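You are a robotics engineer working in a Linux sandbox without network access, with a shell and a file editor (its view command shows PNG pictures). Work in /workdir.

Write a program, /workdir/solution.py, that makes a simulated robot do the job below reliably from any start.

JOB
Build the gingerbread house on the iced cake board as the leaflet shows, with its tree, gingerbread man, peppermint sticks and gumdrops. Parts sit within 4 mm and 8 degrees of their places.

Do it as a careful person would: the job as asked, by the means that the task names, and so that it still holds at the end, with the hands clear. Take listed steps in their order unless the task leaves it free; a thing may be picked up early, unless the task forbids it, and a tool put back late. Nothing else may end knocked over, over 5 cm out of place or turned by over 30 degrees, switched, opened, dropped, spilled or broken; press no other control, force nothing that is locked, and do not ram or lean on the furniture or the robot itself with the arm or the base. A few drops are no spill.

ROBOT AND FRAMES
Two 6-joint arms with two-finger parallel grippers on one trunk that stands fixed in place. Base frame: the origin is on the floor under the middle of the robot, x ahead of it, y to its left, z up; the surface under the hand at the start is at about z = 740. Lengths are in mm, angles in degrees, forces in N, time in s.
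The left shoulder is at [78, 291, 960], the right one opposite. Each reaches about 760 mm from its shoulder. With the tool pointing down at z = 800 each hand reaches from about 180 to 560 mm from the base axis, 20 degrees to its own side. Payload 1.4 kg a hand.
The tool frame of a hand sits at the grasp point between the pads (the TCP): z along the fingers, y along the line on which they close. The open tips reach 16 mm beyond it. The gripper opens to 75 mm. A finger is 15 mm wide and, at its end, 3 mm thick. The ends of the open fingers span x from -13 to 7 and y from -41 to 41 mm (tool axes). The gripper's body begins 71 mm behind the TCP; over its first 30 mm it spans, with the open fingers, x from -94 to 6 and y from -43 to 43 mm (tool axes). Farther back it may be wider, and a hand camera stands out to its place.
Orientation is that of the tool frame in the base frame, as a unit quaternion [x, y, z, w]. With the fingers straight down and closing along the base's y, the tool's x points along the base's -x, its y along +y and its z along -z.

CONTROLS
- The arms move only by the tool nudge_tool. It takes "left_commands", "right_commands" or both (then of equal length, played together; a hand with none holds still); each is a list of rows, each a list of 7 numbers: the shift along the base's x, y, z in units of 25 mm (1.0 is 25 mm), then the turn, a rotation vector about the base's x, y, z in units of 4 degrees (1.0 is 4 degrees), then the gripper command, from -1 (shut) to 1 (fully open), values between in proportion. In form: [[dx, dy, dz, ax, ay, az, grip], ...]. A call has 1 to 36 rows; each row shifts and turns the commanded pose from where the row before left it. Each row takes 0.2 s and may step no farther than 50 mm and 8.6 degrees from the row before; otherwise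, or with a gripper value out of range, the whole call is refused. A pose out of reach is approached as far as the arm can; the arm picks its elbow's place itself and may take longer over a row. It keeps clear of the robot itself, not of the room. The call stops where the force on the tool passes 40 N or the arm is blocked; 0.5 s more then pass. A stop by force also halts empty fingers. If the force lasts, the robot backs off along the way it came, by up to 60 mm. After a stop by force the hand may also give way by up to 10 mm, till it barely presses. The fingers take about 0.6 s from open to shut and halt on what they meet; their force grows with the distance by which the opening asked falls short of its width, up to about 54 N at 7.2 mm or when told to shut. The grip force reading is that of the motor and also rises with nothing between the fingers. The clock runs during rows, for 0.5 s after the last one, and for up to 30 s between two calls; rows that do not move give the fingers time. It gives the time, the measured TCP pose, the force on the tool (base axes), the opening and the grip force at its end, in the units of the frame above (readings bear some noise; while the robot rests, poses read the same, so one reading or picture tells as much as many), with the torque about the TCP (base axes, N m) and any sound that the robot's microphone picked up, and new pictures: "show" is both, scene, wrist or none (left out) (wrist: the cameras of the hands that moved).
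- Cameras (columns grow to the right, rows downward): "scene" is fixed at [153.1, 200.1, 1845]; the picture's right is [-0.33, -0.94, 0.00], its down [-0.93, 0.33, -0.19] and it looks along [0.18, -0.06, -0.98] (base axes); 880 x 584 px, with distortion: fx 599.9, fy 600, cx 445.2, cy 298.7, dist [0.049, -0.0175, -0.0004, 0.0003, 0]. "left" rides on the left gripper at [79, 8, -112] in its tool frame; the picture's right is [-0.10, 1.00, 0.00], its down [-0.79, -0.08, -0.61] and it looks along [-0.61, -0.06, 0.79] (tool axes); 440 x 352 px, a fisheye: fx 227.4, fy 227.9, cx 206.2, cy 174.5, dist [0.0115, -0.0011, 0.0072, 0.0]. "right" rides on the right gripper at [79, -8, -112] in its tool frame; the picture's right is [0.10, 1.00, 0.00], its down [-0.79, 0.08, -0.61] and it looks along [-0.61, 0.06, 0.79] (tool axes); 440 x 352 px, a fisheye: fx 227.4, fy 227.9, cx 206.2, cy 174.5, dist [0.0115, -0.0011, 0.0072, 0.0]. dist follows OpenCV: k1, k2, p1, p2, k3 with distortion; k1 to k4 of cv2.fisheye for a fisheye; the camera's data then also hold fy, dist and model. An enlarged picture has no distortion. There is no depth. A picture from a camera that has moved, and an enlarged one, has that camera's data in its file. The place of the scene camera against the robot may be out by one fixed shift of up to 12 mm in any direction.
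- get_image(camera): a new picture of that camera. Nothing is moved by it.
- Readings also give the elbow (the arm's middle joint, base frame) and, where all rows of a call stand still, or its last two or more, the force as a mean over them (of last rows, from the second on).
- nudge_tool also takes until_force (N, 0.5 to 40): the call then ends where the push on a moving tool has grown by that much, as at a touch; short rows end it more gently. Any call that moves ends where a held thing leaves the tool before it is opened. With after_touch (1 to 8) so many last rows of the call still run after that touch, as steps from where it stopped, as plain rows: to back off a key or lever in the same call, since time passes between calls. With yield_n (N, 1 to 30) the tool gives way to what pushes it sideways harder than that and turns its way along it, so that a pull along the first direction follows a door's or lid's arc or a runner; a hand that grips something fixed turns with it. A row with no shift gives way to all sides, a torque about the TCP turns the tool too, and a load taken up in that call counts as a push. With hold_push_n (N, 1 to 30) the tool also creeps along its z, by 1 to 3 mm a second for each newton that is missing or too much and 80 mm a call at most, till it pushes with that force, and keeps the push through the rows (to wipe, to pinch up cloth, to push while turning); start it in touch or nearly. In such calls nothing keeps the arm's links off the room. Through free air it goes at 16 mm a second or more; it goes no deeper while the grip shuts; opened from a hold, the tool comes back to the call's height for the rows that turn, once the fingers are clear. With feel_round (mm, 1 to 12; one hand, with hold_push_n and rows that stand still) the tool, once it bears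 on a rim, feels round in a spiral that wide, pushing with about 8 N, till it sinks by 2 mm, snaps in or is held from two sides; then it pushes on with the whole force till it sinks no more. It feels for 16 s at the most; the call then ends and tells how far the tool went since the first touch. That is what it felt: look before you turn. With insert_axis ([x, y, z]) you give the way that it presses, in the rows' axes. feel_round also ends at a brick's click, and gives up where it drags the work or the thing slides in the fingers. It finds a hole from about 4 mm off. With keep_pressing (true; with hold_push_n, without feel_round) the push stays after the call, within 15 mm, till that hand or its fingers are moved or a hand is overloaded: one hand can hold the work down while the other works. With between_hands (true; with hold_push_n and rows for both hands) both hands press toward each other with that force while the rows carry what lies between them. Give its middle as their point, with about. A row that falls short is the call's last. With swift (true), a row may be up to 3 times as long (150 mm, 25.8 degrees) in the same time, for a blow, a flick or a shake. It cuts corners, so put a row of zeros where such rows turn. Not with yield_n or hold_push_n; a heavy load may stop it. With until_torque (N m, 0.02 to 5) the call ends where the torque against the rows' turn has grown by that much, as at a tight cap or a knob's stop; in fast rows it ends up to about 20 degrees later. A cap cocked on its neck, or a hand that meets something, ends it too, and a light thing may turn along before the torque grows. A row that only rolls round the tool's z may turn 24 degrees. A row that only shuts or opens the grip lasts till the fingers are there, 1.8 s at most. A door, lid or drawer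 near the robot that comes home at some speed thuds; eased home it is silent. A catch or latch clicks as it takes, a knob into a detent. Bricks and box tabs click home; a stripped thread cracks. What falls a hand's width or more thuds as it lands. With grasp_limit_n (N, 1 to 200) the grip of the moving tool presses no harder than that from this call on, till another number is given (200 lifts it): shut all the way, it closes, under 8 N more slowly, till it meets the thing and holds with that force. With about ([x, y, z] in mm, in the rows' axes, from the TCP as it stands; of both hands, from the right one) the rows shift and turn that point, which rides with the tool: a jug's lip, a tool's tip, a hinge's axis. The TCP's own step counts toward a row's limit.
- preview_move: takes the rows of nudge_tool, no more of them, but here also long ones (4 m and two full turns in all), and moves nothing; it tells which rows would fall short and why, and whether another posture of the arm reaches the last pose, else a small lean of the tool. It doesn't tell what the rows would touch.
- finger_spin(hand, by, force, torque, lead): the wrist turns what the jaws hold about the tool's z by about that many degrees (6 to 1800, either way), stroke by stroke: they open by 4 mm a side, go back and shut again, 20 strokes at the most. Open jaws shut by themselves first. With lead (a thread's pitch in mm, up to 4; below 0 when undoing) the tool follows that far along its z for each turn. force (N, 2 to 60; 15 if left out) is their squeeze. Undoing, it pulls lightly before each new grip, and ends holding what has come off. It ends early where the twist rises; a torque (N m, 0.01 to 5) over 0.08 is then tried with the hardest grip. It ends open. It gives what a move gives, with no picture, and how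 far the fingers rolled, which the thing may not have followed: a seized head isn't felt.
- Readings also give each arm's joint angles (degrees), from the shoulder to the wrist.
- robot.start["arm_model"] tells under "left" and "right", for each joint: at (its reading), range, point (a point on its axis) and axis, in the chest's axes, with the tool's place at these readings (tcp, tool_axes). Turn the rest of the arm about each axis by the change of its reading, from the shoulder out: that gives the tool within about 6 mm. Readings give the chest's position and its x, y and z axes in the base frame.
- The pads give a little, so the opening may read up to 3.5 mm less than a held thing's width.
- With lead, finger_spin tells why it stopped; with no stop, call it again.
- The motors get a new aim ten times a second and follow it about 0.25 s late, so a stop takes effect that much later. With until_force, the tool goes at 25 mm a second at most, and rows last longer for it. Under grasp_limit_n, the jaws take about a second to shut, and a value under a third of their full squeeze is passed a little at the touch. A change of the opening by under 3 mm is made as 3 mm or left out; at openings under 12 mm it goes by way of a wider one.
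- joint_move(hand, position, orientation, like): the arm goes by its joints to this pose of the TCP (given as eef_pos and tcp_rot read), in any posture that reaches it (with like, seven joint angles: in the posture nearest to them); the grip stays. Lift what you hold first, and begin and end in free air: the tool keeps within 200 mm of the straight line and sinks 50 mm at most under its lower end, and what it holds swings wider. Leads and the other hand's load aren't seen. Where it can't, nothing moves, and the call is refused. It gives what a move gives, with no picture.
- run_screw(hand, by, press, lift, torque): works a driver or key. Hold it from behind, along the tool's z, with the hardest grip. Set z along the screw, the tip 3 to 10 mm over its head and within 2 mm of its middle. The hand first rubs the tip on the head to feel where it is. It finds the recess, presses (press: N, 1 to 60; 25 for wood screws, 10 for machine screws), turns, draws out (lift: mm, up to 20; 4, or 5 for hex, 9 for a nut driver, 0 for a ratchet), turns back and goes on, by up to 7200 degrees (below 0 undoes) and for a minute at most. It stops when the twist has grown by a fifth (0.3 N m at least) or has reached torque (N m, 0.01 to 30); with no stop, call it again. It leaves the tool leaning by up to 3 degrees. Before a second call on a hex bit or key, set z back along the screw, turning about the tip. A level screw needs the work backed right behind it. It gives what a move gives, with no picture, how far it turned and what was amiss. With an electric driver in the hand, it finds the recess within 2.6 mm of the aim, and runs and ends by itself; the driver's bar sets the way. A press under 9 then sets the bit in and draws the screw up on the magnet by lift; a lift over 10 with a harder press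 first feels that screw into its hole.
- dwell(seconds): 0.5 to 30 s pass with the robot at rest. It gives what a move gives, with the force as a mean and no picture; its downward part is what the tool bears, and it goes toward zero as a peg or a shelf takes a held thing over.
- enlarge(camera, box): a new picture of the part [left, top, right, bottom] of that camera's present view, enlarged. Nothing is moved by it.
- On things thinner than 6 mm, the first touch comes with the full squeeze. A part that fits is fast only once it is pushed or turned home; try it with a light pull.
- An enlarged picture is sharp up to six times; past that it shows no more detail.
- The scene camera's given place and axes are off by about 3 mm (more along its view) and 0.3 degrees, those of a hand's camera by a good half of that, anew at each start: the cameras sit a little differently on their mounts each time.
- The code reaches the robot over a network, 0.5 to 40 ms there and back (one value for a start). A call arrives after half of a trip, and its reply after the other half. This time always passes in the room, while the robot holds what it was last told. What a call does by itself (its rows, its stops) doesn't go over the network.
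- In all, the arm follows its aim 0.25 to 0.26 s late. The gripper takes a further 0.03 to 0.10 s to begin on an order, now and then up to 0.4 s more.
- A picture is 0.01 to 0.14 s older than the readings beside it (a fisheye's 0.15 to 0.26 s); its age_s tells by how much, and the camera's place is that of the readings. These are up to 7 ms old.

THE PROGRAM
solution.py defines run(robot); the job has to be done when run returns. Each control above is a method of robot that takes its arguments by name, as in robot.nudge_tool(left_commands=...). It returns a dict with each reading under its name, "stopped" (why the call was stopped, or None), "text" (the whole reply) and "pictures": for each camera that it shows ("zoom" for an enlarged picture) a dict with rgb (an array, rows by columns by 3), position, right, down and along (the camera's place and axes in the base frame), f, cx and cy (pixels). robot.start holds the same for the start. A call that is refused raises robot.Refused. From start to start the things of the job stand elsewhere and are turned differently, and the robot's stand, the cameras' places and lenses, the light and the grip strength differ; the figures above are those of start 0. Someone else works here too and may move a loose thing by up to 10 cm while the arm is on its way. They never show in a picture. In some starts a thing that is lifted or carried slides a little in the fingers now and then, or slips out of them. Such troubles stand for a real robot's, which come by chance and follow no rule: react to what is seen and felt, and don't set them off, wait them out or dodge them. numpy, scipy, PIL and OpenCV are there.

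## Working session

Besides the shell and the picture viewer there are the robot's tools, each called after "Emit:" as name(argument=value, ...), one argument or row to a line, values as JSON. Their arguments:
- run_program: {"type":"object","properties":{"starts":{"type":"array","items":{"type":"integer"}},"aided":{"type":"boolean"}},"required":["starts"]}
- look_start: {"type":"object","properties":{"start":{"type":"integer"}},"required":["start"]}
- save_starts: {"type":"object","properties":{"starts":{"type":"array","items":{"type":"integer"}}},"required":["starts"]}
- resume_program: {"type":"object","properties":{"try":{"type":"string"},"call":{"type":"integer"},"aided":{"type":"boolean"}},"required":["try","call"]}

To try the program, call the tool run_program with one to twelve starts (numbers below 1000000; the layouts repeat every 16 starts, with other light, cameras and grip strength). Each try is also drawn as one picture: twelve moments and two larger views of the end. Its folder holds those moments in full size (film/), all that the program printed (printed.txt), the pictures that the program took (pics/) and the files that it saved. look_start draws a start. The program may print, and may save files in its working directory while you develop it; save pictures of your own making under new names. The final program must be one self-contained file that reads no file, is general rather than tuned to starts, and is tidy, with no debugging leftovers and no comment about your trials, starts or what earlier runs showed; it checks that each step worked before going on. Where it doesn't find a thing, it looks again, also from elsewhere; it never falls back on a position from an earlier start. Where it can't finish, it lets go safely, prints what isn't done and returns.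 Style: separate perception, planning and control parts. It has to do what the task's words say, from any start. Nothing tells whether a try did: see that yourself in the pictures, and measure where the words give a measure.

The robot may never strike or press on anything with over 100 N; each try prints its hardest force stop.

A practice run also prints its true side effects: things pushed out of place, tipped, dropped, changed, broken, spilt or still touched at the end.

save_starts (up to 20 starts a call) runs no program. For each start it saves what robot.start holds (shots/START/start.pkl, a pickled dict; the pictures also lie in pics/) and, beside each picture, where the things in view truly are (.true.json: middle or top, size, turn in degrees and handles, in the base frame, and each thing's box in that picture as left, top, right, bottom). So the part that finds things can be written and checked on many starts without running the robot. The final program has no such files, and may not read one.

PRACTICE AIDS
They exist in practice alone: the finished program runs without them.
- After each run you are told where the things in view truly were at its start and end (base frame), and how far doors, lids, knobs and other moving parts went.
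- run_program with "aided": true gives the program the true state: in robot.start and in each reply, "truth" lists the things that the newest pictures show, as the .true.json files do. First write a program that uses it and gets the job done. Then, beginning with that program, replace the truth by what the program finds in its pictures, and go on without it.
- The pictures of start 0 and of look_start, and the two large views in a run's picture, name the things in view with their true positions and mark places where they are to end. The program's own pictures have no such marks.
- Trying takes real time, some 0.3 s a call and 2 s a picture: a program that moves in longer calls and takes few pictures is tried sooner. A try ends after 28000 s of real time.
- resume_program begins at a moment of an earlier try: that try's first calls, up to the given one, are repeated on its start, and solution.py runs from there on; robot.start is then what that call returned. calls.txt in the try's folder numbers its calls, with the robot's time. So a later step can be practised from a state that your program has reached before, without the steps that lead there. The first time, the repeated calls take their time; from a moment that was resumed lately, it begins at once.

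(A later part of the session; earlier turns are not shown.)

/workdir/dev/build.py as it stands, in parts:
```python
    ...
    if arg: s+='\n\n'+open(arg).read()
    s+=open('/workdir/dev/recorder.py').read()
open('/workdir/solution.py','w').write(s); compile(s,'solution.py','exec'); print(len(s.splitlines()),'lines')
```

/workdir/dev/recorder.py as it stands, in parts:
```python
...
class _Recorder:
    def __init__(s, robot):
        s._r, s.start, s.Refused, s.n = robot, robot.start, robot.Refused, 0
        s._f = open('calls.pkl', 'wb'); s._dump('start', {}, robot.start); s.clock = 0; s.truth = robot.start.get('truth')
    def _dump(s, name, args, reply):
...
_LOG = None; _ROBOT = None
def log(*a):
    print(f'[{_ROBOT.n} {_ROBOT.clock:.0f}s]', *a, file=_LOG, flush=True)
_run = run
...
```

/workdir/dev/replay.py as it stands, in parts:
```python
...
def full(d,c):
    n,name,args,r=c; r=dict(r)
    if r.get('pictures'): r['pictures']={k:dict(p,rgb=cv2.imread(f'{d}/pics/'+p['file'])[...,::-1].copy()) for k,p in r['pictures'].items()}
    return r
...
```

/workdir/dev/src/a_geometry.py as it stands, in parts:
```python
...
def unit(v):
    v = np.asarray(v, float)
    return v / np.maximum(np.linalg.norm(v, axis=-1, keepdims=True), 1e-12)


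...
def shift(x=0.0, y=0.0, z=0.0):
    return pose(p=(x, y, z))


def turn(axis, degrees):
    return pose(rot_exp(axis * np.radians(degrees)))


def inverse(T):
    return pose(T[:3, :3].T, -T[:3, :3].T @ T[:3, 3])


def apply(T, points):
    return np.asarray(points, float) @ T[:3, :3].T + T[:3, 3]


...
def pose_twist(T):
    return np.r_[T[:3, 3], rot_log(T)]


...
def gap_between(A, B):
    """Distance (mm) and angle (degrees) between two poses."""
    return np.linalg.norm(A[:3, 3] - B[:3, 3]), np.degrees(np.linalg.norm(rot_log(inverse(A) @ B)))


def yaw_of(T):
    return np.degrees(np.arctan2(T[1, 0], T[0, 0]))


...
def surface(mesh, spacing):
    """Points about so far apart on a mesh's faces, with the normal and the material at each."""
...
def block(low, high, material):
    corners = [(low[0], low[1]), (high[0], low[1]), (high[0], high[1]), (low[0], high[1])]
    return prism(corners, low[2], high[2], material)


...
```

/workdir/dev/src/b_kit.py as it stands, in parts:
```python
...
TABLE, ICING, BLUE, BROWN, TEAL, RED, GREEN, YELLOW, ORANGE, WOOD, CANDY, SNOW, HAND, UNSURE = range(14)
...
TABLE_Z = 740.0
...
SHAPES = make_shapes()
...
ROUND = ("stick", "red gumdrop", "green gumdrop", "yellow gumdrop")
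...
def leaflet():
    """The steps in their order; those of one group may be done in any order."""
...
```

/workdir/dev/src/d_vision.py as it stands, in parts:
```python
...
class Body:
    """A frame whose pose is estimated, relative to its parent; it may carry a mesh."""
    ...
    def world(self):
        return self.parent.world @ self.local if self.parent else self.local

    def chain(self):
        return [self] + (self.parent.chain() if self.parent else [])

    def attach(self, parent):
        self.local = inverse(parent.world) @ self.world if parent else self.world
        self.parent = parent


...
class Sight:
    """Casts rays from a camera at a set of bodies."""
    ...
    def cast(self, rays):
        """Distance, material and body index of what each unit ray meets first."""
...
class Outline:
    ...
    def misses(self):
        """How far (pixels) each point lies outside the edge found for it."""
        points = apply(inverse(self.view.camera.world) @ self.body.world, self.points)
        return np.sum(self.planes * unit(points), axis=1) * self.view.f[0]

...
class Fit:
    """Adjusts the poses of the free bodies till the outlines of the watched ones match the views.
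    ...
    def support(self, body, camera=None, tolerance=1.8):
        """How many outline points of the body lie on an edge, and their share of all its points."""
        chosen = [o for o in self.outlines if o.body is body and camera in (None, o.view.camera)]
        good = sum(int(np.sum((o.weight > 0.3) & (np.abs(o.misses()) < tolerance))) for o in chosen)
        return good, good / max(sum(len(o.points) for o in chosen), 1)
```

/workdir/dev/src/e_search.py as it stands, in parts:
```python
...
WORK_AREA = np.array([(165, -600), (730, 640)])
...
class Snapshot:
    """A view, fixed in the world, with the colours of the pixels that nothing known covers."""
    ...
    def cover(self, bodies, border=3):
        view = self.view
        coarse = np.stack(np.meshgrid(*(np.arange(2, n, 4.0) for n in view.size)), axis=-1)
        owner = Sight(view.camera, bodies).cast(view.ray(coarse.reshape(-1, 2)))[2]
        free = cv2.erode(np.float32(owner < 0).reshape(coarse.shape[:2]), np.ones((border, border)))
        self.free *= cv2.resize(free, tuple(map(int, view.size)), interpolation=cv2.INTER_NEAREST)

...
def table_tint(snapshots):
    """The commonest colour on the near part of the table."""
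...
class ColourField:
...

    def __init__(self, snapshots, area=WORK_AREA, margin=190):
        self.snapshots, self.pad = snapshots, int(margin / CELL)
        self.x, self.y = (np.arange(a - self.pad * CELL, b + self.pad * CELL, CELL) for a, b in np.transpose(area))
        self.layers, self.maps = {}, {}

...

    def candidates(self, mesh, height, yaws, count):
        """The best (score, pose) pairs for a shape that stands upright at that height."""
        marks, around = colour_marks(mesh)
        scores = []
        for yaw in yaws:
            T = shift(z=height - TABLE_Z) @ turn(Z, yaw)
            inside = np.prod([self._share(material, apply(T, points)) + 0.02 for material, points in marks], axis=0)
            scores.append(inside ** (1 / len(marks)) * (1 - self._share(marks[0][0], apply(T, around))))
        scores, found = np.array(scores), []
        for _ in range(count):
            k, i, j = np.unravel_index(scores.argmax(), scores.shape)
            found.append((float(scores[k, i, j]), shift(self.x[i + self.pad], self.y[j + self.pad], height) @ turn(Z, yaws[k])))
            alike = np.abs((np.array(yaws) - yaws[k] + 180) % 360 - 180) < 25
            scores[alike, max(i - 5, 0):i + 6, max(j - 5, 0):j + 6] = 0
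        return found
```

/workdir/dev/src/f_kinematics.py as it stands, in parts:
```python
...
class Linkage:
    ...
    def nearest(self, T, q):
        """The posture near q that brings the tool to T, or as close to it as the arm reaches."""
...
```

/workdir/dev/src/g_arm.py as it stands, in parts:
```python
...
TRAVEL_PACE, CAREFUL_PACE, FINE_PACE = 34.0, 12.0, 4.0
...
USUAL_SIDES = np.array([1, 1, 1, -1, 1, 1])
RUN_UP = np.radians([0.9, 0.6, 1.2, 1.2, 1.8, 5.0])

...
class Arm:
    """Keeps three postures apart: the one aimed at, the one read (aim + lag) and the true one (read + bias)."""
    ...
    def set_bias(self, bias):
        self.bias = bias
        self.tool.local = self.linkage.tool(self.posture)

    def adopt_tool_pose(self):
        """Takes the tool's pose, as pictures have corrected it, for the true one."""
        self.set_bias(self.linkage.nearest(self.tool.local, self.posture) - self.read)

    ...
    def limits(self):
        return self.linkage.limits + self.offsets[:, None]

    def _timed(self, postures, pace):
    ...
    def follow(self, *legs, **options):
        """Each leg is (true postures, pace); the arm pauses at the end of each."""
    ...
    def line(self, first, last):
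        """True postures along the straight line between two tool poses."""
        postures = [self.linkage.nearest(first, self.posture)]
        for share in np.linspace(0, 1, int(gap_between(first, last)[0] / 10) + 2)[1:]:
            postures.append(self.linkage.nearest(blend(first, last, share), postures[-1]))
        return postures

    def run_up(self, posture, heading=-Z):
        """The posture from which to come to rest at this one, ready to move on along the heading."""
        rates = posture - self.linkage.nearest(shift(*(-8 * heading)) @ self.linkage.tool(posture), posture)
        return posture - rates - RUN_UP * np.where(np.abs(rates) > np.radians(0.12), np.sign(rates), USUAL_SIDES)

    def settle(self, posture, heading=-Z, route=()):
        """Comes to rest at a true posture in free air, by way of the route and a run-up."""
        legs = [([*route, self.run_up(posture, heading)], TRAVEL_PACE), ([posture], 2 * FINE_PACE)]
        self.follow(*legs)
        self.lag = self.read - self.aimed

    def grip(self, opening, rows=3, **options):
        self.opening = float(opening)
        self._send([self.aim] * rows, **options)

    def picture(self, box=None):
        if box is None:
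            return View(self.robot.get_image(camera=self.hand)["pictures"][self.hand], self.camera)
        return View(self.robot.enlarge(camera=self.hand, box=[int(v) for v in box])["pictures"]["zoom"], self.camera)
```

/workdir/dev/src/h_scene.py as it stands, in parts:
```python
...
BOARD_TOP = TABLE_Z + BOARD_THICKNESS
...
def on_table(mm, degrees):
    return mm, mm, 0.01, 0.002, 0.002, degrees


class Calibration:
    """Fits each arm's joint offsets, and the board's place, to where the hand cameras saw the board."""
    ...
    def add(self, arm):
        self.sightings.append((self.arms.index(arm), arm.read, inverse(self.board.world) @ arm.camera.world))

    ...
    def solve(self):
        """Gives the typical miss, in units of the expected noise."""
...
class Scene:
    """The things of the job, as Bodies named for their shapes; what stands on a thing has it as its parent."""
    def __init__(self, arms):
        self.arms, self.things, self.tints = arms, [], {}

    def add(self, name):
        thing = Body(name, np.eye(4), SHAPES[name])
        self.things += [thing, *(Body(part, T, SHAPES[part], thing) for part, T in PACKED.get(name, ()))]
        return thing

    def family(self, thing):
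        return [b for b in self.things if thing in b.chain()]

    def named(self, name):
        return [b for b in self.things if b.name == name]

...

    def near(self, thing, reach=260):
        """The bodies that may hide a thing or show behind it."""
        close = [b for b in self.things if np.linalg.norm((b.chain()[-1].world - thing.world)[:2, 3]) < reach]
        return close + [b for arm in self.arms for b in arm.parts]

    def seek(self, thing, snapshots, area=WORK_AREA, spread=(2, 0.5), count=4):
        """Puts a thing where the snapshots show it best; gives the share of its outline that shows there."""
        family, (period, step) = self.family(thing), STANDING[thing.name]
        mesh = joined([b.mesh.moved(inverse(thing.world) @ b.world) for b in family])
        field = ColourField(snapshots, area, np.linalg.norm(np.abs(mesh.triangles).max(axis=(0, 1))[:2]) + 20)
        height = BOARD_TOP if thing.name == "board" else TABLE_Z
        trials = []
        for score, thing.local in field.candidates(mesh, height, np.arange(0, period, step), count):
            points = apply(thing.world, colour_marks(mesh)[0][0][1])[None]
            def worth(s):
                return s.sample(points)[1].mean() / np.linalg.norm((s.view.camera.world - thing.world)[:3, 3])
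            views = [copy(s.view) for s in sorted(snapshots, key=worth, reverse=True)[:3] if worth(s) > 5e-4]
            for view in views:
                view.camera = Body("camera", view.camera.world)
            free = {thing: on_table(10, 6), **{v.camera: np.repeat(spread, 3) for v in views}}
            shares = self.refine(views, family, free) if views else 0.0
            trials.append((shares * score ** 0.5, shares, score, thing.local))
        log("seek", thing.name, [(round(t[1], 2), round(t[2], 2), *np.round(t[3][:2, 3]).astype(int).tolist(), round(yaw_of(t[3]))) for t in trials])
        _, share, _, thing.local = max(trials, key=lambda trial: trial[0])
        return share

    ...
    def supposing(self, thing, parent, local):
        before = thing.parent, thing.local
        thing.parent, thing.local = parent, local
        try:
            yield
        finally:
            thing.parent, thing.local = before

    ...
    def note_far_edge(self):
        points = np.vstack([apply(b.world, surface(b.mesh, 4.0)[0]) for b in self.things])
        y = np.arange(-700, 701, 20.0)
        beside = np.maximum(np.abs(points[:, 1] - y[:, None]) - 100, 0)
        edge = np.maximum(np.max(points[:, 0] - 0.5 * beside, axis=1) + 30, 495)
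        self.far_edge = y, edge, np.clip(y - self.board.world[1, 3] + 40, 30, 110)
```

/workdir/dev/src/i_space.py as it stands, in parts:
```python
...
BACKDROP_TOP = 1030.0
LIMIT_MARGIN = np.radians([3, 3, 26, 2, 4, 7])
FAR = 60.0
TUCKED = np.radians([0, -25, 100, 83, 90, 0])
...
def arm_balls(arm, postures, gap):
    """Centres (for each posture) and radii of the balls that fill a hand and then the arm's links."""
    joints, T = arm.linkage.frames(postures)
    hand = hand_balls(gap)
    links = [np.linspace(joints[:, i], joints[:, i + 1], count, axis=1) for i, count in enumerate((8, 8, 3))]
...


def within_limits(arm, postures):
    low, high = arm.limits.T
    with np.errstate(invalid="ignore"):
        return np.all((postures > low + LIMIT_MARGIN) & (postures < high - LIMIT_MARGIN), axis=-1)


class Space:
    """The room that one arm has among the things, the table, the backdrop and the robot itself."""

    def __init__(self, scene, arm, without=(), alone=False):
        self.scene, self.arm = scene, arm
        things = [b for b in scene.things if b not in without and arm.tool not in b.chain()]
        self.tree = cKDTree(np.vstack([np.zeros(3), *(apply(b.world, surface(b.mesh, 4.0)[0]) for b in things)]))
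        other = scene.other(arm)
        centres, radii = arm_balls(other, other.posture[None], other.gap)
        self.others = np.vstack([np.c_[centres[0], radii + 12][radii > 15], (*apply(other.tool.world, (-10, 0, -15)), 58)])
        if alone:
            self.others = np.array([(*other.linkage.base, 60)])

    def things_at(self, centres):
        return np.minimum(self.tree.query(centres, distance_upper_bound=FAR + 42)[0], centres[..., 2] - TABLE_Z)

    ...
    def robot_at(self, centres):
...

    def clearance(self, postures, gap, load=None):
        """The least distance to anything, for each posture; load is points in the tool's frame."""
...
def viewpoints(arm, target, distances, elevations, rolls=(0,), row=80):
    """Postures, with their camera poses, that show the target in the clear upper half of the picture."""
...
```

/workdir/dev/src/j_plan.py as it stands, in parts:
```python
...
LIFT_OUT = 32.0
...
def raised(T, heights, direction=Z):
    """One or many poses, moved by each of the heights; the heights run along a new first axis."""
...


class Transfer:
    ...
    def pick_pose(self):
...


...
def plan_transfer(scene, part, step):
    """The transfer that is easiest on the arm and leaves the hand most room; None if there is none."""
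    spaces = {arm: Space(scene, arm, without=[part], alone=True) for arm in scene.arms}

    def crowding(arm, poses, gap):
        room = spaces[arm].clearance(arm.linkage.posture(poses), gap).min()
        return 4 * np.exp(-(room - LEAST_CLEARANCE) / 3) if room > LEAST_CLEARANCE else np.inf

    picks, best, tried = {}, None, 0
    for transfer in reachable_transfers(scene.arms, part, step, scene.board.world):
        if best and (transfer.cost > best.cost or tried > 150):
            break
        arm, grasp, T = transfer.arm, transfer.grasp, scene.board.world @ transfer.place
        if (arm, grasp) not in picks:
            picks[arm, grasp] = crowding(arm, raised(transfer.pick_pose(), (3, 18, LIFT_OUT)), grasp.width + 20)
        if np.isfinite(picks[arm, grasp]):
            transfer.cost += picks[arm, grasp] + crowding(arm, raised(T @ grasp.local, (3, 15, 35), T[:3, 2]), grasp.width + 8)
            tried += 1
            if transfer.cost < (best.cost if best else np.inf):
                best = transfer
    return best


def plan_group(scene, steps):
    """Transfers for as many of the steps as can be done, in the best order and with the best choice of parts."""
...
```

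```bash
cd /workdir/dev
cat > /tmp/p1.py <<'E'
s=open('src/i_space.py').read()
s=s.replace("def __init__(self, scene, arm, without=(), alone=False):","def __init__(self, scene, arm, without=(), other_postures=None):")
a=s.index("        other = scene.other(arm)"); b=s.index("    def things_at")
s=s[:a]+'''        other = scene.other(arm)
        self.others = np.array([(*other.linkage.base, 60)])
        for posture in [other.posture] if other_postures is None else other_postures:
            centres, radii = arm_balls(other, posture[None], other.gap)
            tips = (*apply(other.linkage.tool(posture), (-5, 0, 0)), 85 if other.held else 55)
            self.others = np.vstack([self.others, np.c_[centres[0], radii + 12][radii > 15], tips])

'''+s[b:]
s+='''

def load_of(arm):
    """Points of the part that an arm holds, in the tool's frame."""
    return apply(arm.held.local, surface(arm.held.mesh, 8.0)[0]) if arm.held else None


def spread_out(postures, count):
    """So many postures that differ most from each other, in an order that makes a short tour."""
    scaled = postures * (1, 1, 1, 1, 1, 0.6)
    chosen = [int(np.argmin(np.linalg.norm(scaled - scaled.mean(axis=0), axis=1)))]
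    while len(chosen) < min(count, len(postures)):
        chosen.append(int(np.linalg.norm(scaled[:, None] - scaled[chosen], axis=2).min(axis=1).argmax()))
    tour = [chosen.pop(0)]
    while chosen:
        tour.append(chosen.pop(int(np.abs(scaled[chosen] - scaled[tour[-1]]).max(axis=1).argmin())))
    return postures[tour]


def watching_postures(scene, arm, thing, other_postures=None, count=14):
    """Postures from which an arm's camera shows much of a thing, the best first."""
    points, normals, _ = surface(thing.mesh, 12.0)
    points, normals = apply(thing.world, points), normals @ thing.world[:3, :3].T
    middle = points.mean(axis=0)
    postures, cameras = viewpoints(arm, middle, (210, 270, 330, 400), (20, 30, 40, 50, 62, 75), (-35, 0, 35))
    postures, cameras = np.vstack([postures, arm.posture]), np.concatenate([cameras, arm.camera.world[None]])
    eyes = cameras[:, :3, 3]
    facing = np.maximum(unit(eyes - middle) @ normals.T, 0)
    pixels = arm.lens.pixels(np.einsum("nji,nj->ni", cameras[:, :3, :3], middle - eyes))
    framed = np.all(np.abs(pixels - (arm.lens.centre[0], 80)) < (120, 45), axis=1)
    ease = framed * (1 - 0.08 * np.abs(postures - arm.posture).max(axis=1)) / np.sqrt(np.linalg.norm(eyes - middle, axis=1))
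    ease[-1] *= 1.25
    space, bodies, found = Space(scene, arm, other_postures=other_postures), scene.near(thing), []
    bodies = [b for b in bodies if b not in arm.parts]
    for i in np.argsort(-ease * facing.mean(axis=1)):
        if len(found) == count or ease[i] <= 0:
            break
        if all(np.linalg.norm(eyes[i] - eyes[k]) > 60 for _, k in found) and space.clearance(postures[i], arm.gap)[0] > 25:
            rays = apply(inverse(cameras[i]), points)
            shown = Sight(Body("camera", cameras[i]), bodies).cast(unit(rays))[0] > np.linalg.norm(rays, axis=1) - 2
            found.append((ease[i] * np.mean(facing[i] * shown), i))
    return [postures[i] for _, i in sorted(found, reverse=True)]
'''
open('src/i_space.py','w').write(s)
s=open('src/j_plan.py').read()
s=s.replace("without=[part], alone=True","without=[part], other_postures=[]")
open('src/j_plan.py','w').write(s)

s=open('src/g_arm.py').read()
s+='''
    def close_up(self, points, margin=14, least=84):
        """An enlarged picture of the part of the view that holds these points of the world."""
        pixels = self.lens.pixels(apply(inverse(self.camera.world), points))
        pixels = pixels[np.isfinite(pixels[:, 0])]
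        if not len(pixels):
            return self.picture()
        low, high = (np.clip(p, (50, 0), (370, 205)) for p in (pixels.min(axis=0) - margin, pixels.max(axis=0) + margin))
        half = np.clip((high - low) / 2, least / 2, 115)
        middle = np.clip((low + high) / 2, half, self.lens.size - half)
        return self.picture([*(middle - half), *(middle + half)])
'''
open('src/g_arm.py','w').write(s)

s=open('src/e_search.py').read()
s=s.replace("def __init__(self, snapshots, area=WORK_AREA, margin=190):","def __init__(self, snapshots, area, margin):")
s=s.replace("def candidates(self, mesh, height, yaws, count):","def candidates(self, mesh, height, yaws, count, allowed):")
s=s.replace("scores, found = np.array(scores), []","scores, found = np.array(scores) * allowed(self.x[self.pad:-self.pad, None], self.y[self.pad:-self.pad]), []")
open('src/e_search.py','w').write(s)

s=open('src/h_scene.py').read()
s=s.replace("field.candidates(mesh, height, np.arange(0, period, step), count)","field.candidates(mesh, height, np.arange(0, period, step), count, allowed)")
s=s.replace("""        trials = []
""","""        trials = []

        def allowed(x, y):
            \"\"\"The leaflet's pictures, beyond the board and the racks, are not to be taken for small things.\"\"\"
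            corner = self.board.world[:2, 3] - (0, 100)
            return (x < corner[0]) | (y < corner[1]) | thing.name.endswith(("board", "rack"))

""")
s=s.replace("""        self.arms, self.things, self.tints = arms, [], {}
""","""        self.arms, self.things, self.tints = arms, [], {}
        self.board = self.add("board")
        self.unseen = [Body("unseen", np.eye(4), block((170, -600, TABLE_Z), (700, 620, 860), UNSURE))]
        self.far_edge = np.array([[0.0], [560.0], [20.0]])
""")
s=s.replace("""    def near(self, thing, reach=260):""","""    def snapshot(self, arm, view, known=()):
        return Snapshot(view, self.tints.get(arm, 0), [*known, *(b for a in self.arms for b in a.parts)])

    def near(self, thing, reach=300):""")
s=s.replace("np.linalg.norm((b.chain()[-1].world - thing.world)[:2, 3]) < reach]","np.linalg.norm((b.world - thing.world)[:2, 3]) < reach]")
open('src/h_scene.py','w').write(s)
s=open('src/i_space.py').read()
s=s.replace("things = [b for b in scene.things if","things = [b for b in scene.unseen or scene.things if")
open('src/i_space.py','w').write(s)
E
python /tmp/p1.py
cat > src/k_moves.py <<'E'
from j_plan import *

# ======================================================================================
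# Control: travelling, looking and surveying the table
# ======================================================================================

SURVEY = np.radians([(-22, -20, 112, 83, 90, 0), (-5, -25, 100, 83, 90, 0), (22, -20, 112, 83, 90, 0),
                     (45, -25, 100, 83, 90, 0)])
PARKED = TUCKED + np.radians([-25, 0, 0, 0, 0, 0])
FINGERS_BOX = (96, 0, 316, 180)
HAND_SPREAD = (2.5, 2.5, 2.5, 0.6, 0.6, 0.6)
LOOSE = ("wide rack", "narrow rack", "roof", "roof", "chimney", "stick holder", "red gumdrop", "green gumdrop",
         "yellow gumdrop")


class Trouble(Exception):
    """A step did not go as planned."""


def travel(scene, arm, posture, heading=-Z):
    """Brings an arm to rest at a posture, round everything; the other arm makes way if it has to."""
    def route():
        space, load = Space(scene, arm), load_of(arm)
        goal = arm.run_up(posture, heading)
        if space.robot_at(arm_balls(arm, posture[None], arm.gap)[0]).min() < 45:
            return None
        for margin in (22, 12, 6):
            stops = space.route(arm.posture, goal, max(arm.gap, arm.opening), load, margin)
            if stops is not None:
                return stops
        return None

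    stops, other = route(), scene.other(arm)
    if stops is None and not other.held and np.abs(other.posture - PARKED).max() > 0.2:
        travel(scene, other, PARKED)
        stops = route()
    if stops is None:
        raise Trouble(f"no way for the {arm.hand} arm")
    arm.set_bias(arm.offsets)
    arm.settle(posture, heading, stops)


def travel_to_any(scene, arm, postures):
    """Goes to the first of the postures to which there is a way; tells whether there was one."""
    for posture in postures:
        if np.abs(posture - arm.posture).max() < 1e-6:
            return True
        stops = Space(scene, arm).route(arm.posture, arm.run_up(posture), arm.gap, load_of(arm))
        if stops is not None:
            arm.set_bias(arm.offsets)
            arm.settle(posture, route=stops)
            return True
    return False


def sweep(scene, arm):
    """Pictures of an arm's side of the table, each with the posture that was read."""
    shots = []
    for posture in SURVEY:
        travel(scene, arm, posture)
        shots.append((arm.read, arm.picture()))
    return shots


def snapshots_of(scene, arm, shots):
    """The pictures of a sweep, placed by the joint offsets as they are known now."""
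    now, snapshots = arm.tool.local, []
    for read, view in shots:
        arm.tool.local = arm.linkage.tool(read + arm.offsets)
        snapshots.append(Snapshot(view, scene.tints.get(arm, 0), arm.parts))
    arm.tool.local = now
    return snapshots


def sight_board(scene, arm, view):
    """Corrects the tool's pose by a picture of the board, without trusting it much; tells whether that worked."""
    board, tool = scene.board, arm.tool.local
    fit = Fit([view], [board], arm.parts, {arm.tool: (15, 15, 15, 4, 4, 4)}, (24, 18, 12, 9, 7, 5, 3))
    if fit.support(board)[1] < 0.72:
        known, arm.tool.local = board.local, tool
        scene.seek(board, [scene.snapshot(arm, view)], known[:2, 3] + [(-80, -80), (80, 80)], (15, 4))
        arm.tool.local = known @ inverse(board.local) @ scene.seen_from @ inverse(arm.camera.local)
        board.local = known
        fit = Fit([view], [board], arm.parts, {arm.tool: (15, 15, 15, 4, 4, 4)}, (9, 5, 3))
    log("board", arm.hand, fit.support(board), gap_between(tool, arm.tool.local))
    return fit.support(board)[1] > 0.72 and fit.support(board)[0] > 100


def calibrate(scene):
    """Each hand looks at the board from many postures; the same pictures tell where its camera sits."""
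    calibration = Calibration(scene.arms, scene.board)
    for arm in scene.arms:
        travel(scene, scene.other(arm), PARKED)
        postures, _ = viewpoints(arm, scene.board.world[:3, 3], (240, 300, 360, 410), range(45, 90, 10), range(-40, 41, 20))
        views = []
        for posture in spread_out(postures[Space(scene, arm).clearance(postures, arm.gap) > 35], 8):
            if travel_to_any(scene, arm, [posture]):
                view = arm.picture(FINGERS_BOX)
                if sight_board(scene, arm, view):
                    views.append(view)
                    calibration.add(arm)
                    calibration.solve()
        if len(views) < 4:
            raise Trouble(f"the {arm.hand} camera does not see the board")
        before = arm.camera.local  # DEV
        Fit(views, arm.fingers, arm.parts, {arm.camera: (1.5, 1.5, 1.5, 0.05, 0.05, 0.05)}, (10, 5, 3))
        log("hand-eye", pose_twist(inverse(before) @ arm.camera.local)[:3], "miss", calibration.solve(), np.degrees(arm.offsets))
    calibration.solve()


def survey(scene):
    """Finds the board, calibrates the arms on it, and finds all other things."""
    shots = {}
    for arm in scene.arms:
        travel(scene, scene.other(arm), PARKED)
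        shots[arm] = sweep(scene, arm)
        scene.tints[arm] = table_tint(snapshots_of(scene, arm, shots[arm]))
    sightings = []
    for arm in scene.arms:
        for snapshot in snapshots_of(scene, arm, shots[arm][-2:]):
            share = scene.seek(scene.board, [snapshot], np.array([(230, -200), (680, 260)]), (15, 4), 3)
            sightings.append((share, scene.board.local))
    scene.board.local = max(sightings, key=lambda sighting: sighting[0])[1]
    calibrate(scene)
    snapshots = [s for arm in scene.arms for s in snapshots_of(scene, arm, shots[arm])]
    found = scene.board
    for name in LOOSE:
        for snapshot in snapshots:
            snapshot.cover(scene.family(found))
        found = scene.add(name)
        scene.seek(found, snapshots)
    scene.unseen = []
    scene.note_far_edge()
E
cat > src/l_handle.py <<'E'
from k_moves import *

# ======================================================================================
# Control: taking a part and setting it in its place
# ======================================================================================

SQUEEZE = {"roof": 18, "red gumdrop": 5, "green gumdrop": 5, "yellow gumdrop": 5}
USUAL_SQUEEZE = 20


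def corners(thing):
    """The corners of a thing's box, in its own frame."""
    points = thing.mesh.triangles.reshape(-1, 3)
    return np.array(list(product(*zip(points.min(axis=0), points.max(axis=0)))))


def spread_in_hand(arm, mm, degrees):
    """How far a held part may have slid, in its own axes: along the pads, and round the line between them."""
    closing = np.abs(arm.held.local[1, :3])
    return np.r_[np.hypot(mm * (1 - closing ** 2), 0.5), np.hypot(degrees * closing, 1.0)]


def hover_height(scene, arm, T, direction, least, without=()):
    """The least height over a tool pose at which the arm has room to settle."""
    space, load = Space(scene, arm, without), load_of(arm)
    heights, rooms = least + np.arange(0, 45, 4.0), []
    for posture in arm.linkage.posture(raised(T, heights, direction)):
        reached = within_limits(arm, posture, 0.4)
        way = np.linspace(posture, arm.run_up(posture, -direction), 4) if reached else None
        rooms.append(space.clearance(way, max(arm.gap, arm.opening), load).min() if reached else -FAR)
    return heights[np.argmax(np.minimum(rooms, 3.0))]


def standoff(scene, arm, T, direction, heights):
    """A posture at the first of these heights over a tool pose that the arm reaches, else drawn back from it."""
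    postures = arm.linkage.posture(raised(T, heights, direction))
    space = Space(scene, arm, other_postures=[])
    for posture in postures[within_limits(arm, postures, 0.4)]:
        if space.clearance(posture, max(arm.gap, arm.opening), load_of(arm))[0] > 10:
            return posture
    return arm.linkage.nearest(T, arm.posture) - np.radians([0, 2 + 0.09 * heights[0], 0, 0, 0, 0])


def look_at_loose(scene, arm, part, mm, degrees):
    """Corrects where the hand is against a part that stands on the table; gives the share of its outline seen."""
    root = part.chain()[-1]
    around = apply(part.world, corners(part))
    view = arm.close_up(np.vstack([around + (30, 30, 0), around - (30, 30, 0)]))
    free = {arm.tool: HAND_SPREAD, root: on_table(mm, degrees)}
    reaches = (24, 16, 10, 6, 3) if mm > 4 else (12, 7, 3)
    fit = Fit([view], scene.family(root), scene.near(part), free, reaches)
    arm.adopt_tool_pose()
    count, total = np.sum([(good, good / max(share, 1e-3)) for good, share in map(fit.support, scene.family(root))], axis=0)
    log("  look", part.name, int(count), round(count / max(total, 1), 2), fit.support(part), "hand", pose_twist(inverse(fit.start[0]) @ arm.tool.local)[:3], "thing", pose_twist(inverse(fit.start[1]) @ root.local)[:2], round(yaw_of(inverse(fit.start[1]) @ root.local), 1))
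    show(fit, [view])  # DEV
    return count / max(total, 1)


def pick(scene, transfer):
    arm, part, grasp = transfer.arm, transfer.part, transfer.grasp
    arm.opening = grasp.width + 22
    travel(scene, arm, standoff(scene, arm, transfer.pick_pose(), Z, (100, 85, 70)))
    look_at_loose(scene, arm, part, 12, 8)
    travel(scene, arm, standoff(scene, arm, transfer.pick_pose(), Z, (45, 35)))
    look_at_loose(scene, arm, part, 5, 3)
    height = hover_height(scene, arm, transfer.pick_pose(), Z, 10)
    for _ in range(4):
        arm.settle(arm.linkage.nearest(shift(z=height) @ transfer.pick_pose(), arm.posture))
        look_at_loose(scene, arm, part, 2, 1.5)
        miss = pose_twist(inverse(shift(z=height) @ transfer.pick_pose()) @ arm.tool.world)
        log("  hover", height, miss[:3], np.degrees(miss[3:]))
        if abs(miss[1]) < 0.9 and np.linalg.norm(miss[:3]) < 2.2:
            break
    arm.follow((arm.line(arm.tool.world, transfer.pick_pose()), FINE_PACE))
    look_at_loose(scene, arm, part, 1, 1)
    log("  down", pose_twist(inverse(transfer.pick_pose()) @ arm.tool.world)[:3])
    arm.grip(0, grasp_limit_n=SQUEEZE.get(part.name, USUAL_SQUEEZE))
    log("  gripped", arm.gap, arm.squeeze)
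    if abs(arm.gap - grasp.width + 1) > 3.5:
        raise Trouble(f"missed the {part.name}")
    slide = (inverse(transfer.pick_pose()) @ arm.tool.world)[:3, 3] * (1, 0, 1)
    part.parent, part.local, arm.held = arm.tool, shift(*-slide) @ inverse(grasp.local), part
    up = part.world[:3, 2]
    arm.follow((arm.line(arm.tool.world, shift(*(LIFT_OUT * up)) @ arm.tool.world), 2 * FINE_PACE))
    log("  lifted", arm.gap, arm.squeeze)
    view = arm.close_up(apply(part.world, corners(part)))
    fit = Fit([view], [part], scene.near(part), {part: spread_in_hand(arm, 2, 3)}, (14, 9, 5, 3))
    log("  in hand", fit.support(part), degrees_of(inverse(fit.start[0]) @ part.local))
    show(fit, [view])  # DEV


def look_at_board(scene, arms, part, spread, reaches=(12, 7, 3)):
    """Corrects, from one or both hands' cameras, where they and a part are against the board."""
    around = apply(part.world, corners(part))
    under = np.c_[around[:, :2], np.full(8, BOARD_TOP)]
    views = [arm.close_up(np.vstack([around, under + (45, 45, 0), under - (45, 45, 0)])) for arm in arms]
    free = {part: spread, scene.board: on_table(1.0, 0.3), **{arm.tool: HAND_SPREAD for arm in arms}}
    fit = Fit(views, list(dict.fromkeys([part, *scene.family(scene.board)])), scene.near(part), free, reaches)
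    for arm in arms:
        arm.adopt_tool_pose()
    log("  board", [(fit.support(scene.board, a.camera), fit.support(part, a.camera)) for a in arms], "part", degrees_of(inverse(fit.start[0]) @ part.local), "hands", [gap_between(s, a.tool.local) for s, a in zip(fit.start[2:], arms)])
    show(fit, views)  # DEV
    return fit


def place(scene, transfer):
    arm, part, watcher = transfer.arm, transfer.part, scene.other(transfer.arm)

    def seat():
        return scene.board.world @ transfer.place

    def tool_at(height):
        return seat() @ shift(z=height) @ inverse(part.local)

    def miss():
        """How far the part's lower corners are from their seat, in the seat's axes."""
        low = corners(part)[::2] if part.name not in ROUND else np.zeros((1, 3))
        return apply(inverse(seat()) @ part.world, low) - low

    up, entry = seat()[:3, 2], transfer.step.entry
    travel(scene, arm, standoff(scene, arm, tool_at(0), up, entry + np.array([30, 22, 14])), -up)
    ends = [arm.posture, arm.linkage.nearest(tool_at(0), arm.posture)]
    with scene.supposing(part, None, seat() @ shift(z=entry)):
        postures = watching_postures(scene, watcher, part, ends)
    arms = [arm, watcher] if travel_to_any(scene, watcher, postures) else [arm]
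    look_at_board(scene, arms, part, spread_in_hand(arm, 4, 4), (22, 15, 9, 5, 3))
    height = hover_height(scene, arm, tool_at(0), up, entry + 4)
    for _ in range(5):
        arm.settle(arm.linkage.nearest(tool_at(height), arm.posture), -up)
        look_at_board(scene, arms, part, spread_in_hand(arm, 1, 1))
        log("  hover", height, degrees_of(inverse(seat()) @ part.world), np.abs(miss()[:, :2]).max(axis=0))
        if np.abs(miss()[:, :2]).max() < 0.9:
            break
    stages = [34, -2] if entry > 40 else [-2]
    for depth in stages:
        arm.follow((arm.line(arm.tool.world, tool_at(depth)), FINE_PACE))
        look_at_board(scene, arms, part, spread_in_hand(arm, 1, 1.5))
        log("  down", depth, degrees_of(inverse(seat()) @ part.world), "lag", (arm.linkage.tool(arm.read - arm.lag) - arm.aim)[:3, 3])
    arm.grip(transfer.grasp.width + 10)
    part.attach(scene.board)
    arm.held = None
    arm.follow((arm.line(arm.tool.world, shift(*(40 * up)) @ arm.tool.world), 2 * FINE_PACE))
    look_at_board(scene, arms, part, (2, 2, 2, 3, 3, 3))
    log("  SET", part.name, degrees_of(inverse(seat()) @ part.world), "TRUE", true_place(part, transfer))


def run(robot):
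    scene = Scene([Arm(robot, hand) for hand in ("left", "right")])
    scene = resumed(scene) or survey(scene) or scene  # DEV
    for steps in leaflet():
        steps = [s for s in steps if not is_set(scene, s)]
        while steps:
            checkpoint(scene)  # DEV
            transfer = plan_group(scene, steps)[0]
            log("PLAN", transfer.part.name, transfer.arm.hand, round(transfer.cost, 1), transfer.lean, transfer.grasp.local[:3, 2:].T)
            pick(scene, transfer)
            place(scene, transfer)
            steps.remove(transfer.step)


def is_set(scene, step):
    return any(b.parent is scene.board and gap_between(b.local, step.places[0])[0] < 20 for b in scene.named(step.name))
E
cat > /tmp/p1.py <<'E'
s=open('src/i_space.py').read()
s=s.replace("def within_limits(arm, postures):","def within_limits(arm, postures, share=1.0):").replace("(postures > low + LIMIT_MARGIN) & (postures < high - LIMIT_MARGIN)","(postures > low + share * LIMIT_MARGIN) & (postures < high - share * LIMIT_MARGIN)")
s=s.replace("""    low, high = arm.limits.T
    with""","""    low, high = arm.limits.T
    with""")
s=s.replace("LIMIT_MARGIN = np.radians([3, 3, 26, 2, 4, 7])","LIMIT_MARGIN = np.radians([3, 3, 6, 2, 4, 7])")
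open('src/i_space.py','w').write(s)
s=open('src/g_arm.py').read()
s=s.replace("        return self.linkage.limits + self.offsets[:, None]\n","        limits = self.linkage.limits + self.offsets[:, None]\n        limits[2, 0] = self.linkage.crook + LEAST_BEND + max(self.offsets[2], 0)\n        return limits\n")
s=s.replace("RUN_UP = ","LEAST_BEND = np.radians(9)\nRUN_UP = ")
open('src/g_arm.py','w').write(s)
s=open('src/h_scene.py').read()
s=s.replace("trials.append((shares * score ** 0.5, shares, score, thing.local))","trials.append((shares * score ** 0.5, shares, score, thing.local, (views or [snapshots[0].view])[0].camera.world))")
s=s.replace("_, share, _, thing.local = max","_, share, _, thing.local, self.seen_from = max")
open('src/h_scene.py','w').write(s)
s=open('recorder.py').read()
s=s.replace("def log(*a):\n    print(f'[{_ROBOT.n} {_ROBOT.clock:.0f}s]', *a, file=_LOG, flush=True)","""def _f(a):
    if isinstance(a, (float, np.floating)): return f'{a:.2f}'
    if isinstance(a, np.ndarray): return '[' + ' '.join(f'{v:.1f}' for v in a.ravel()) + ']'
    if isinstance(a, (list, tuple)): return '(' + ','.join(_f(v) for v in a) + ')'
    return str(a)
def log(*a):
    print(f'[{_ROBOT.n} {_ROBOT.clock:.0f}s]', *map(_f, a), file=_LOG, flush=True)
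def degrees_of(T):
    v = pose_twist(T); v[3:] = np.degrees(v[3:]); return v
def show(fit, views):
    import os
    os.makedirs('fits', exist_ok=True); ims = []
    for view in views:
        im = np.clip(view.rgb[..., ::-1] * (150 / max(np.percentile(view.rgb, 80), 30)), 0, 255).astype('u1').copy()
        for o in fit.outlines:
            if o.view is not view: continue
            px = view.pixels(apply(inverse(view.camera.world) @ o.body.world, o.points))
            for p, mi, w in zip(px, o.misses(), o.weight):
                if np.isfinite(p).all() and np.abs(p).max() < 2000:
                    cv2.circle(im, tuple(np.round(p * 16).astype(int).tolist()), 14, (0, 255, 0) if w > 0.3 and abs(mi) < 1.8 else (0, 0, 255), -1, cv2.LINE_AA, 4)
        pad = np.zeros((440, 440, 3), 'u1'); pad[:im.shape[0], :im.shape[1]] = im[:440, :440]; ims.append(pad)
    cv2.imwrite(f'fits/{_ROBOT.n:04d}.jpg', np.hstack(ims))
def true_place(part, transfer):
    t = _ROBOT.truth
    if not t: return None
    t = t['things'] if isinstance(t, dict) else t
    b = [x for x in t if 'board' in x['name']]
    if b: _ROBOT.board = b[0]
    b = _ROBOT.board; B = inverse(shift(*b['centre'][:2], 752) @ turn(Z, b['yaw'])); c = apply(transfer.place, corners(part).mean(axis=0))
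    key = part.name.split()[-1] if 'tree' not in part.name else 'tree'
    t = [x for x in t if key in x['name']]
    if not t: return None
    x = min(t, key=lambda x: np.linalg.norm(apply(B, x['centre']) - c))
    return apply(B, x['centre']) - c, x['yaw'] - b['yaw'], x['tilt']
def checkpoint(scene):
    state = dict(things=[(b.name, b.local, scene.things.index(b.parent) if b.parent in scene.things else None) for b in scene.things],
                 arms=[(a.aim, a.offsets, a.bias, a.lag, a.opening, a.camera.local, scene.tints[a]) for a in scene.arms], far=scene.far_edge)
    _pickle.dump(state, open(f'state_{_ROBOT.n + _ROBOT.base}.pkl', 'wb')); log('STATE', _ROBOT.n + _ROBOT.base, 'cpu', _time.process_time())
def resumed(scene):
    if not _ROBOT.start.get('clock'): return None
    import glob
    for f in sorted(glob.glob('/workdir/runs/*/state_*.pkl'), reverse=True):
        state = _pickle.load(open(f, 'rb'))
        if all(gap_between(s[0], a.aim)[0] < 25 and gap_between(a.linkage.tool(a.linkage.nearest(s[0], a.read) + s[3]), a.aim)[0] < 6 for s, a in zip(state['arms'], scene.arms)) and RESUME in f: break
    else: raise RuntimeError('no state')
    log('resumed', f); _ROBOT.base = int(f.split('_')[-1][:-4])
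    scene.things = [Body(n, T, SHAPES[n]) for n, T, p in state['things']]; scene.board = scene.things[0]; scene.unseen = []; scene.far_edge = state['far']
    for b, (n, T, p) in zip(scene.things, state['things']): b.parent = None if p is None else scene.things[p]
    for a, s in zip(scene.arms, state['arms']):
        a.aim, a.offsets, bias, a.lag, a.opening, a.camera.local, scene.tints[a] = s; a.set_bias(bias)
    return scene
RESUME = ''""")
s=s.replace("s.clock = 0;","s.clock = 0; s.base = 0;")
open('recorder.py','w').write(s)
E
python /tmp/p1.py; ./py build.py
```

```text
1686 lines
```

Emit:
run_program(
  starts=[9,13],
  aided=true,
)

```text
start 9: the program crashed; ended at 492 s after 270 calls; force stops 0; side effects: none; picture: runs/011_start9/film.png
truly, at the start (base frame, mm): iced cake board middle [415.0, -12.0, 752.0], turned -3.0 degrees; gingerbread wall middle [314.0, 256.0, 779.0], turned -90.0 degrees; doorway gable middle [418.0, 255.0, 801.0], turned -90.0 degrees; tree half middle [411.0, 423.0, 789.0], turned -96.0 degrees; gingerbread roof middle [310.0, -224.0, 752.0], turned -8.0 degrees; gingerbread wall middle [366.0, 255.0, 779.0], turned -90.0 degrees; window gable middle [470.0, 255.0, 801.0], turned -90.0 degrees; tree half middle [463.0, 418.0, 789.0], turned -96.0 degrees; gingerbread roof middle [424.0, -212.0, 752.0], turned 3.0 degrees; gingerbread door cookie middle [308.0, 433.0, 773.0], turned -96.0 degrees; gingerbread man middle [360.0, 428.0, 778.0], turned -96.0 degrees; gingerbread chimney middle [517.0, -424.0, 763.0], turned -160.0 degrees; peppermint stick middle [580.0, -261.0, 775.0], turned -85.0 degrees; peppermint stick middle [583.0, -301.0, 775.0], turned -85.0 degrees; red gumdrop middle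 [464.0, -402.0, 750.0], turned -82.0 degrees; green gumdrop middle [503.0, -224.0, 750.0], turned 8.0 degrees
truly, at the end (base frame, mm): iced cake board middle [415.0, -12.0, 752.0], turned -3.0 degrees; gingerbread wall middle [305.0, 9.0, 756.0], turned -80.0 degrees; doorway gable middle [392.0, -29.0, 810.0], turned -12.0 degrees; tree half middle [412.0, 423.0, 789.0], turned -96.0 degrees; gingerbread roof middle [455.0, 7.0, 827.0], turned -37.0 degrees; gingerbread wall middle [432.0, 10.0, 781.0], turned -94.0 degrees; window gable middle [391.0, 60.0, 803.0], turned -3.0 degrees; tree half middle [464.0, 418.0, 789.0], turned -96.0 degrees; gingerbread roof middle [335.0, -220.0, 752.0], turned -17.0 degrees; gingerbread door cookie middle [363.0, -54.0, 775.0], turned 87.0 degrees; gingerbread man middle [360.0, 428.0, 778.0], turned -96.0 degrees; gingerbread chimney middle [517.0, -424.0, 763.0], turned -160.0 degrees; peppermint stick middle [580.0, -261.0, 775.0], turned -85.0 degrees; peppermint stick middle [583.0, -301.0, 775.0], turned -85.0 degrees; red gumdrop middle [464.0, -402.0, 750.0], turned -82.0 degrees; green gumdrop middle [503.0, -224.0, 750.0], turned 8.0 degrees
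Traceback (most recent call last):
  File "solution.py", line 1684, in run
    try: _run(_ROBOT)
         ~~~~^^^^^^^^
  File "solution.py", line 1600, in run
    pick(scene, transfer)
    ~~~~^^^^^^^^^^^^^^^^^
  File "solution.py", line 1524, in pick
    raise Trouble(f"missed the {part.name}")
<run_path>.Trouble: missed the roof

start 13: the program crashed; ended at 169 s after 66 calls; force stops 0; side effects: ginger wall0 is still touched; picture: runs/011_start13/film.png
truly, at the start (base frame, mm): iced cake board middle [425.0, 20.0, 752.0], turned 8.0 degrees; gingerbread wall middle [343.0, 247.0, 779.0], turned -94.0 degrees; doorway gable middle [447.0, 240.0, 801.0], turned -94.0 degrees; tree half middle [424.0, 438.0, 789.0], turned -61.0 degrees; gingerbread roof middle [340.0, -295.0, 752.0], turned -177.0 degrees; gingerbread wall middle [395.0, 243.0, 779.0], turned -94.0 degrees; window gable middle [499.0, 236.0, 801.0], turned -94.0 degrees; tree half middle [470.0, 463.0, 789.0], turned -61.0 degrees; gingerbread roof middle [465.0, -230.0, 752.0], turned 18.0 degrees; gingerbread door cookie middle [333.0, 388.0, 773.0], turned -61.0 degrees; gingerbread man middle [379.0, 413.0, 778.0], turned -61.0 degrees; gingerbread chimney middle [376.0, -408.0, 763.0], turned -13.0 degrees; peppermint stick middle [563.0, -243.0, 775.0], turned -92.0 degrees; peppermint stick middle [561.0, -283.0, 775.0], turned -92.0 degrees; red gumdrop middle [507.0, -347.0, 750.0], turned -174.0 degrees; green gumdrop middle [559.0, -185.0, 750.0], turned 89.0 degrees
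truly, at the end (base frame, mm): iced cake board middle [425.0, 20.0, 752.0], turned 8.0 degrees; gingerbread wall middle [344.0, 246.0, 808.0], turned -93.0 degrees; doorway gable middle [447.0, 240.0, 801.0], turned -94.0 degrees; tree half middle [424.0, 438.0, 789.0], turned -61.0 degrees; gingerbread roof middle [340.0, -295.0, 752.0], turned -177.0 degrees; gingerbread wall middle [395.0, 243.0, 779.0], turned -94.0 degrees; window gable middle [499.0, 237.0, 801.0], turned -94.0 degrees; tree half middle [470.0, 463.0, 789.0], turned -61.0 degrees; gingerbread roof middle [465.0, -230.0, 752.0], turned 18.0 degrees; gingerbread door cookie middle [333.0, 388.0, 773.0], turned -61.0 degrees; gingerbread man middle [379.0, 413.0, 778.0], turned -61.0 degrees; gingerbread chimney middle [376.0, -408.0, 763.0], turned -13.0 degrees; peppermint stick middle [563.0, -243.0, 775.0], turned -92.0 degrees; peppermint stick middle [561.0, -283.0, 775.0], turned -92.0 degrees; red gumdrop middle [507.0, -347.0, 750.0], turned -174.0 degrees; green gumdrop middle [559.0, -185.0, 750.0], turned 89.0 degrees
Traceback (most recent call last):
  File "solution.py", line 1684, in run
    try: _run(_ROBOT)
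         ~~~~^^^^^^^^
  File "solution.py", line 1601, in run
    place(scene, transfer)
    ~~~~~^^^^^^^^^^^^^^^^^
  File "solution.py", line 1565, in place
    travel(scene, arm, standoff(scene, arm, tool_at(0), up, entry + np.array([30, 22, 14])), -up)
    ~~~~~~^^^^^^^^^^^^^^^^^^^^^^^^^^^^^^^^^^^^^^^^^^^^^^^^^^^^^^^^^^^^^^^^^^^^^^^^^^^^^^^^^^^^^^^
  File "solution.py", line 1349, in travel
    raise Trouble(f"no way for the {arm.hand} arm")
<run_path>.Trouble: no way for the left arm
```

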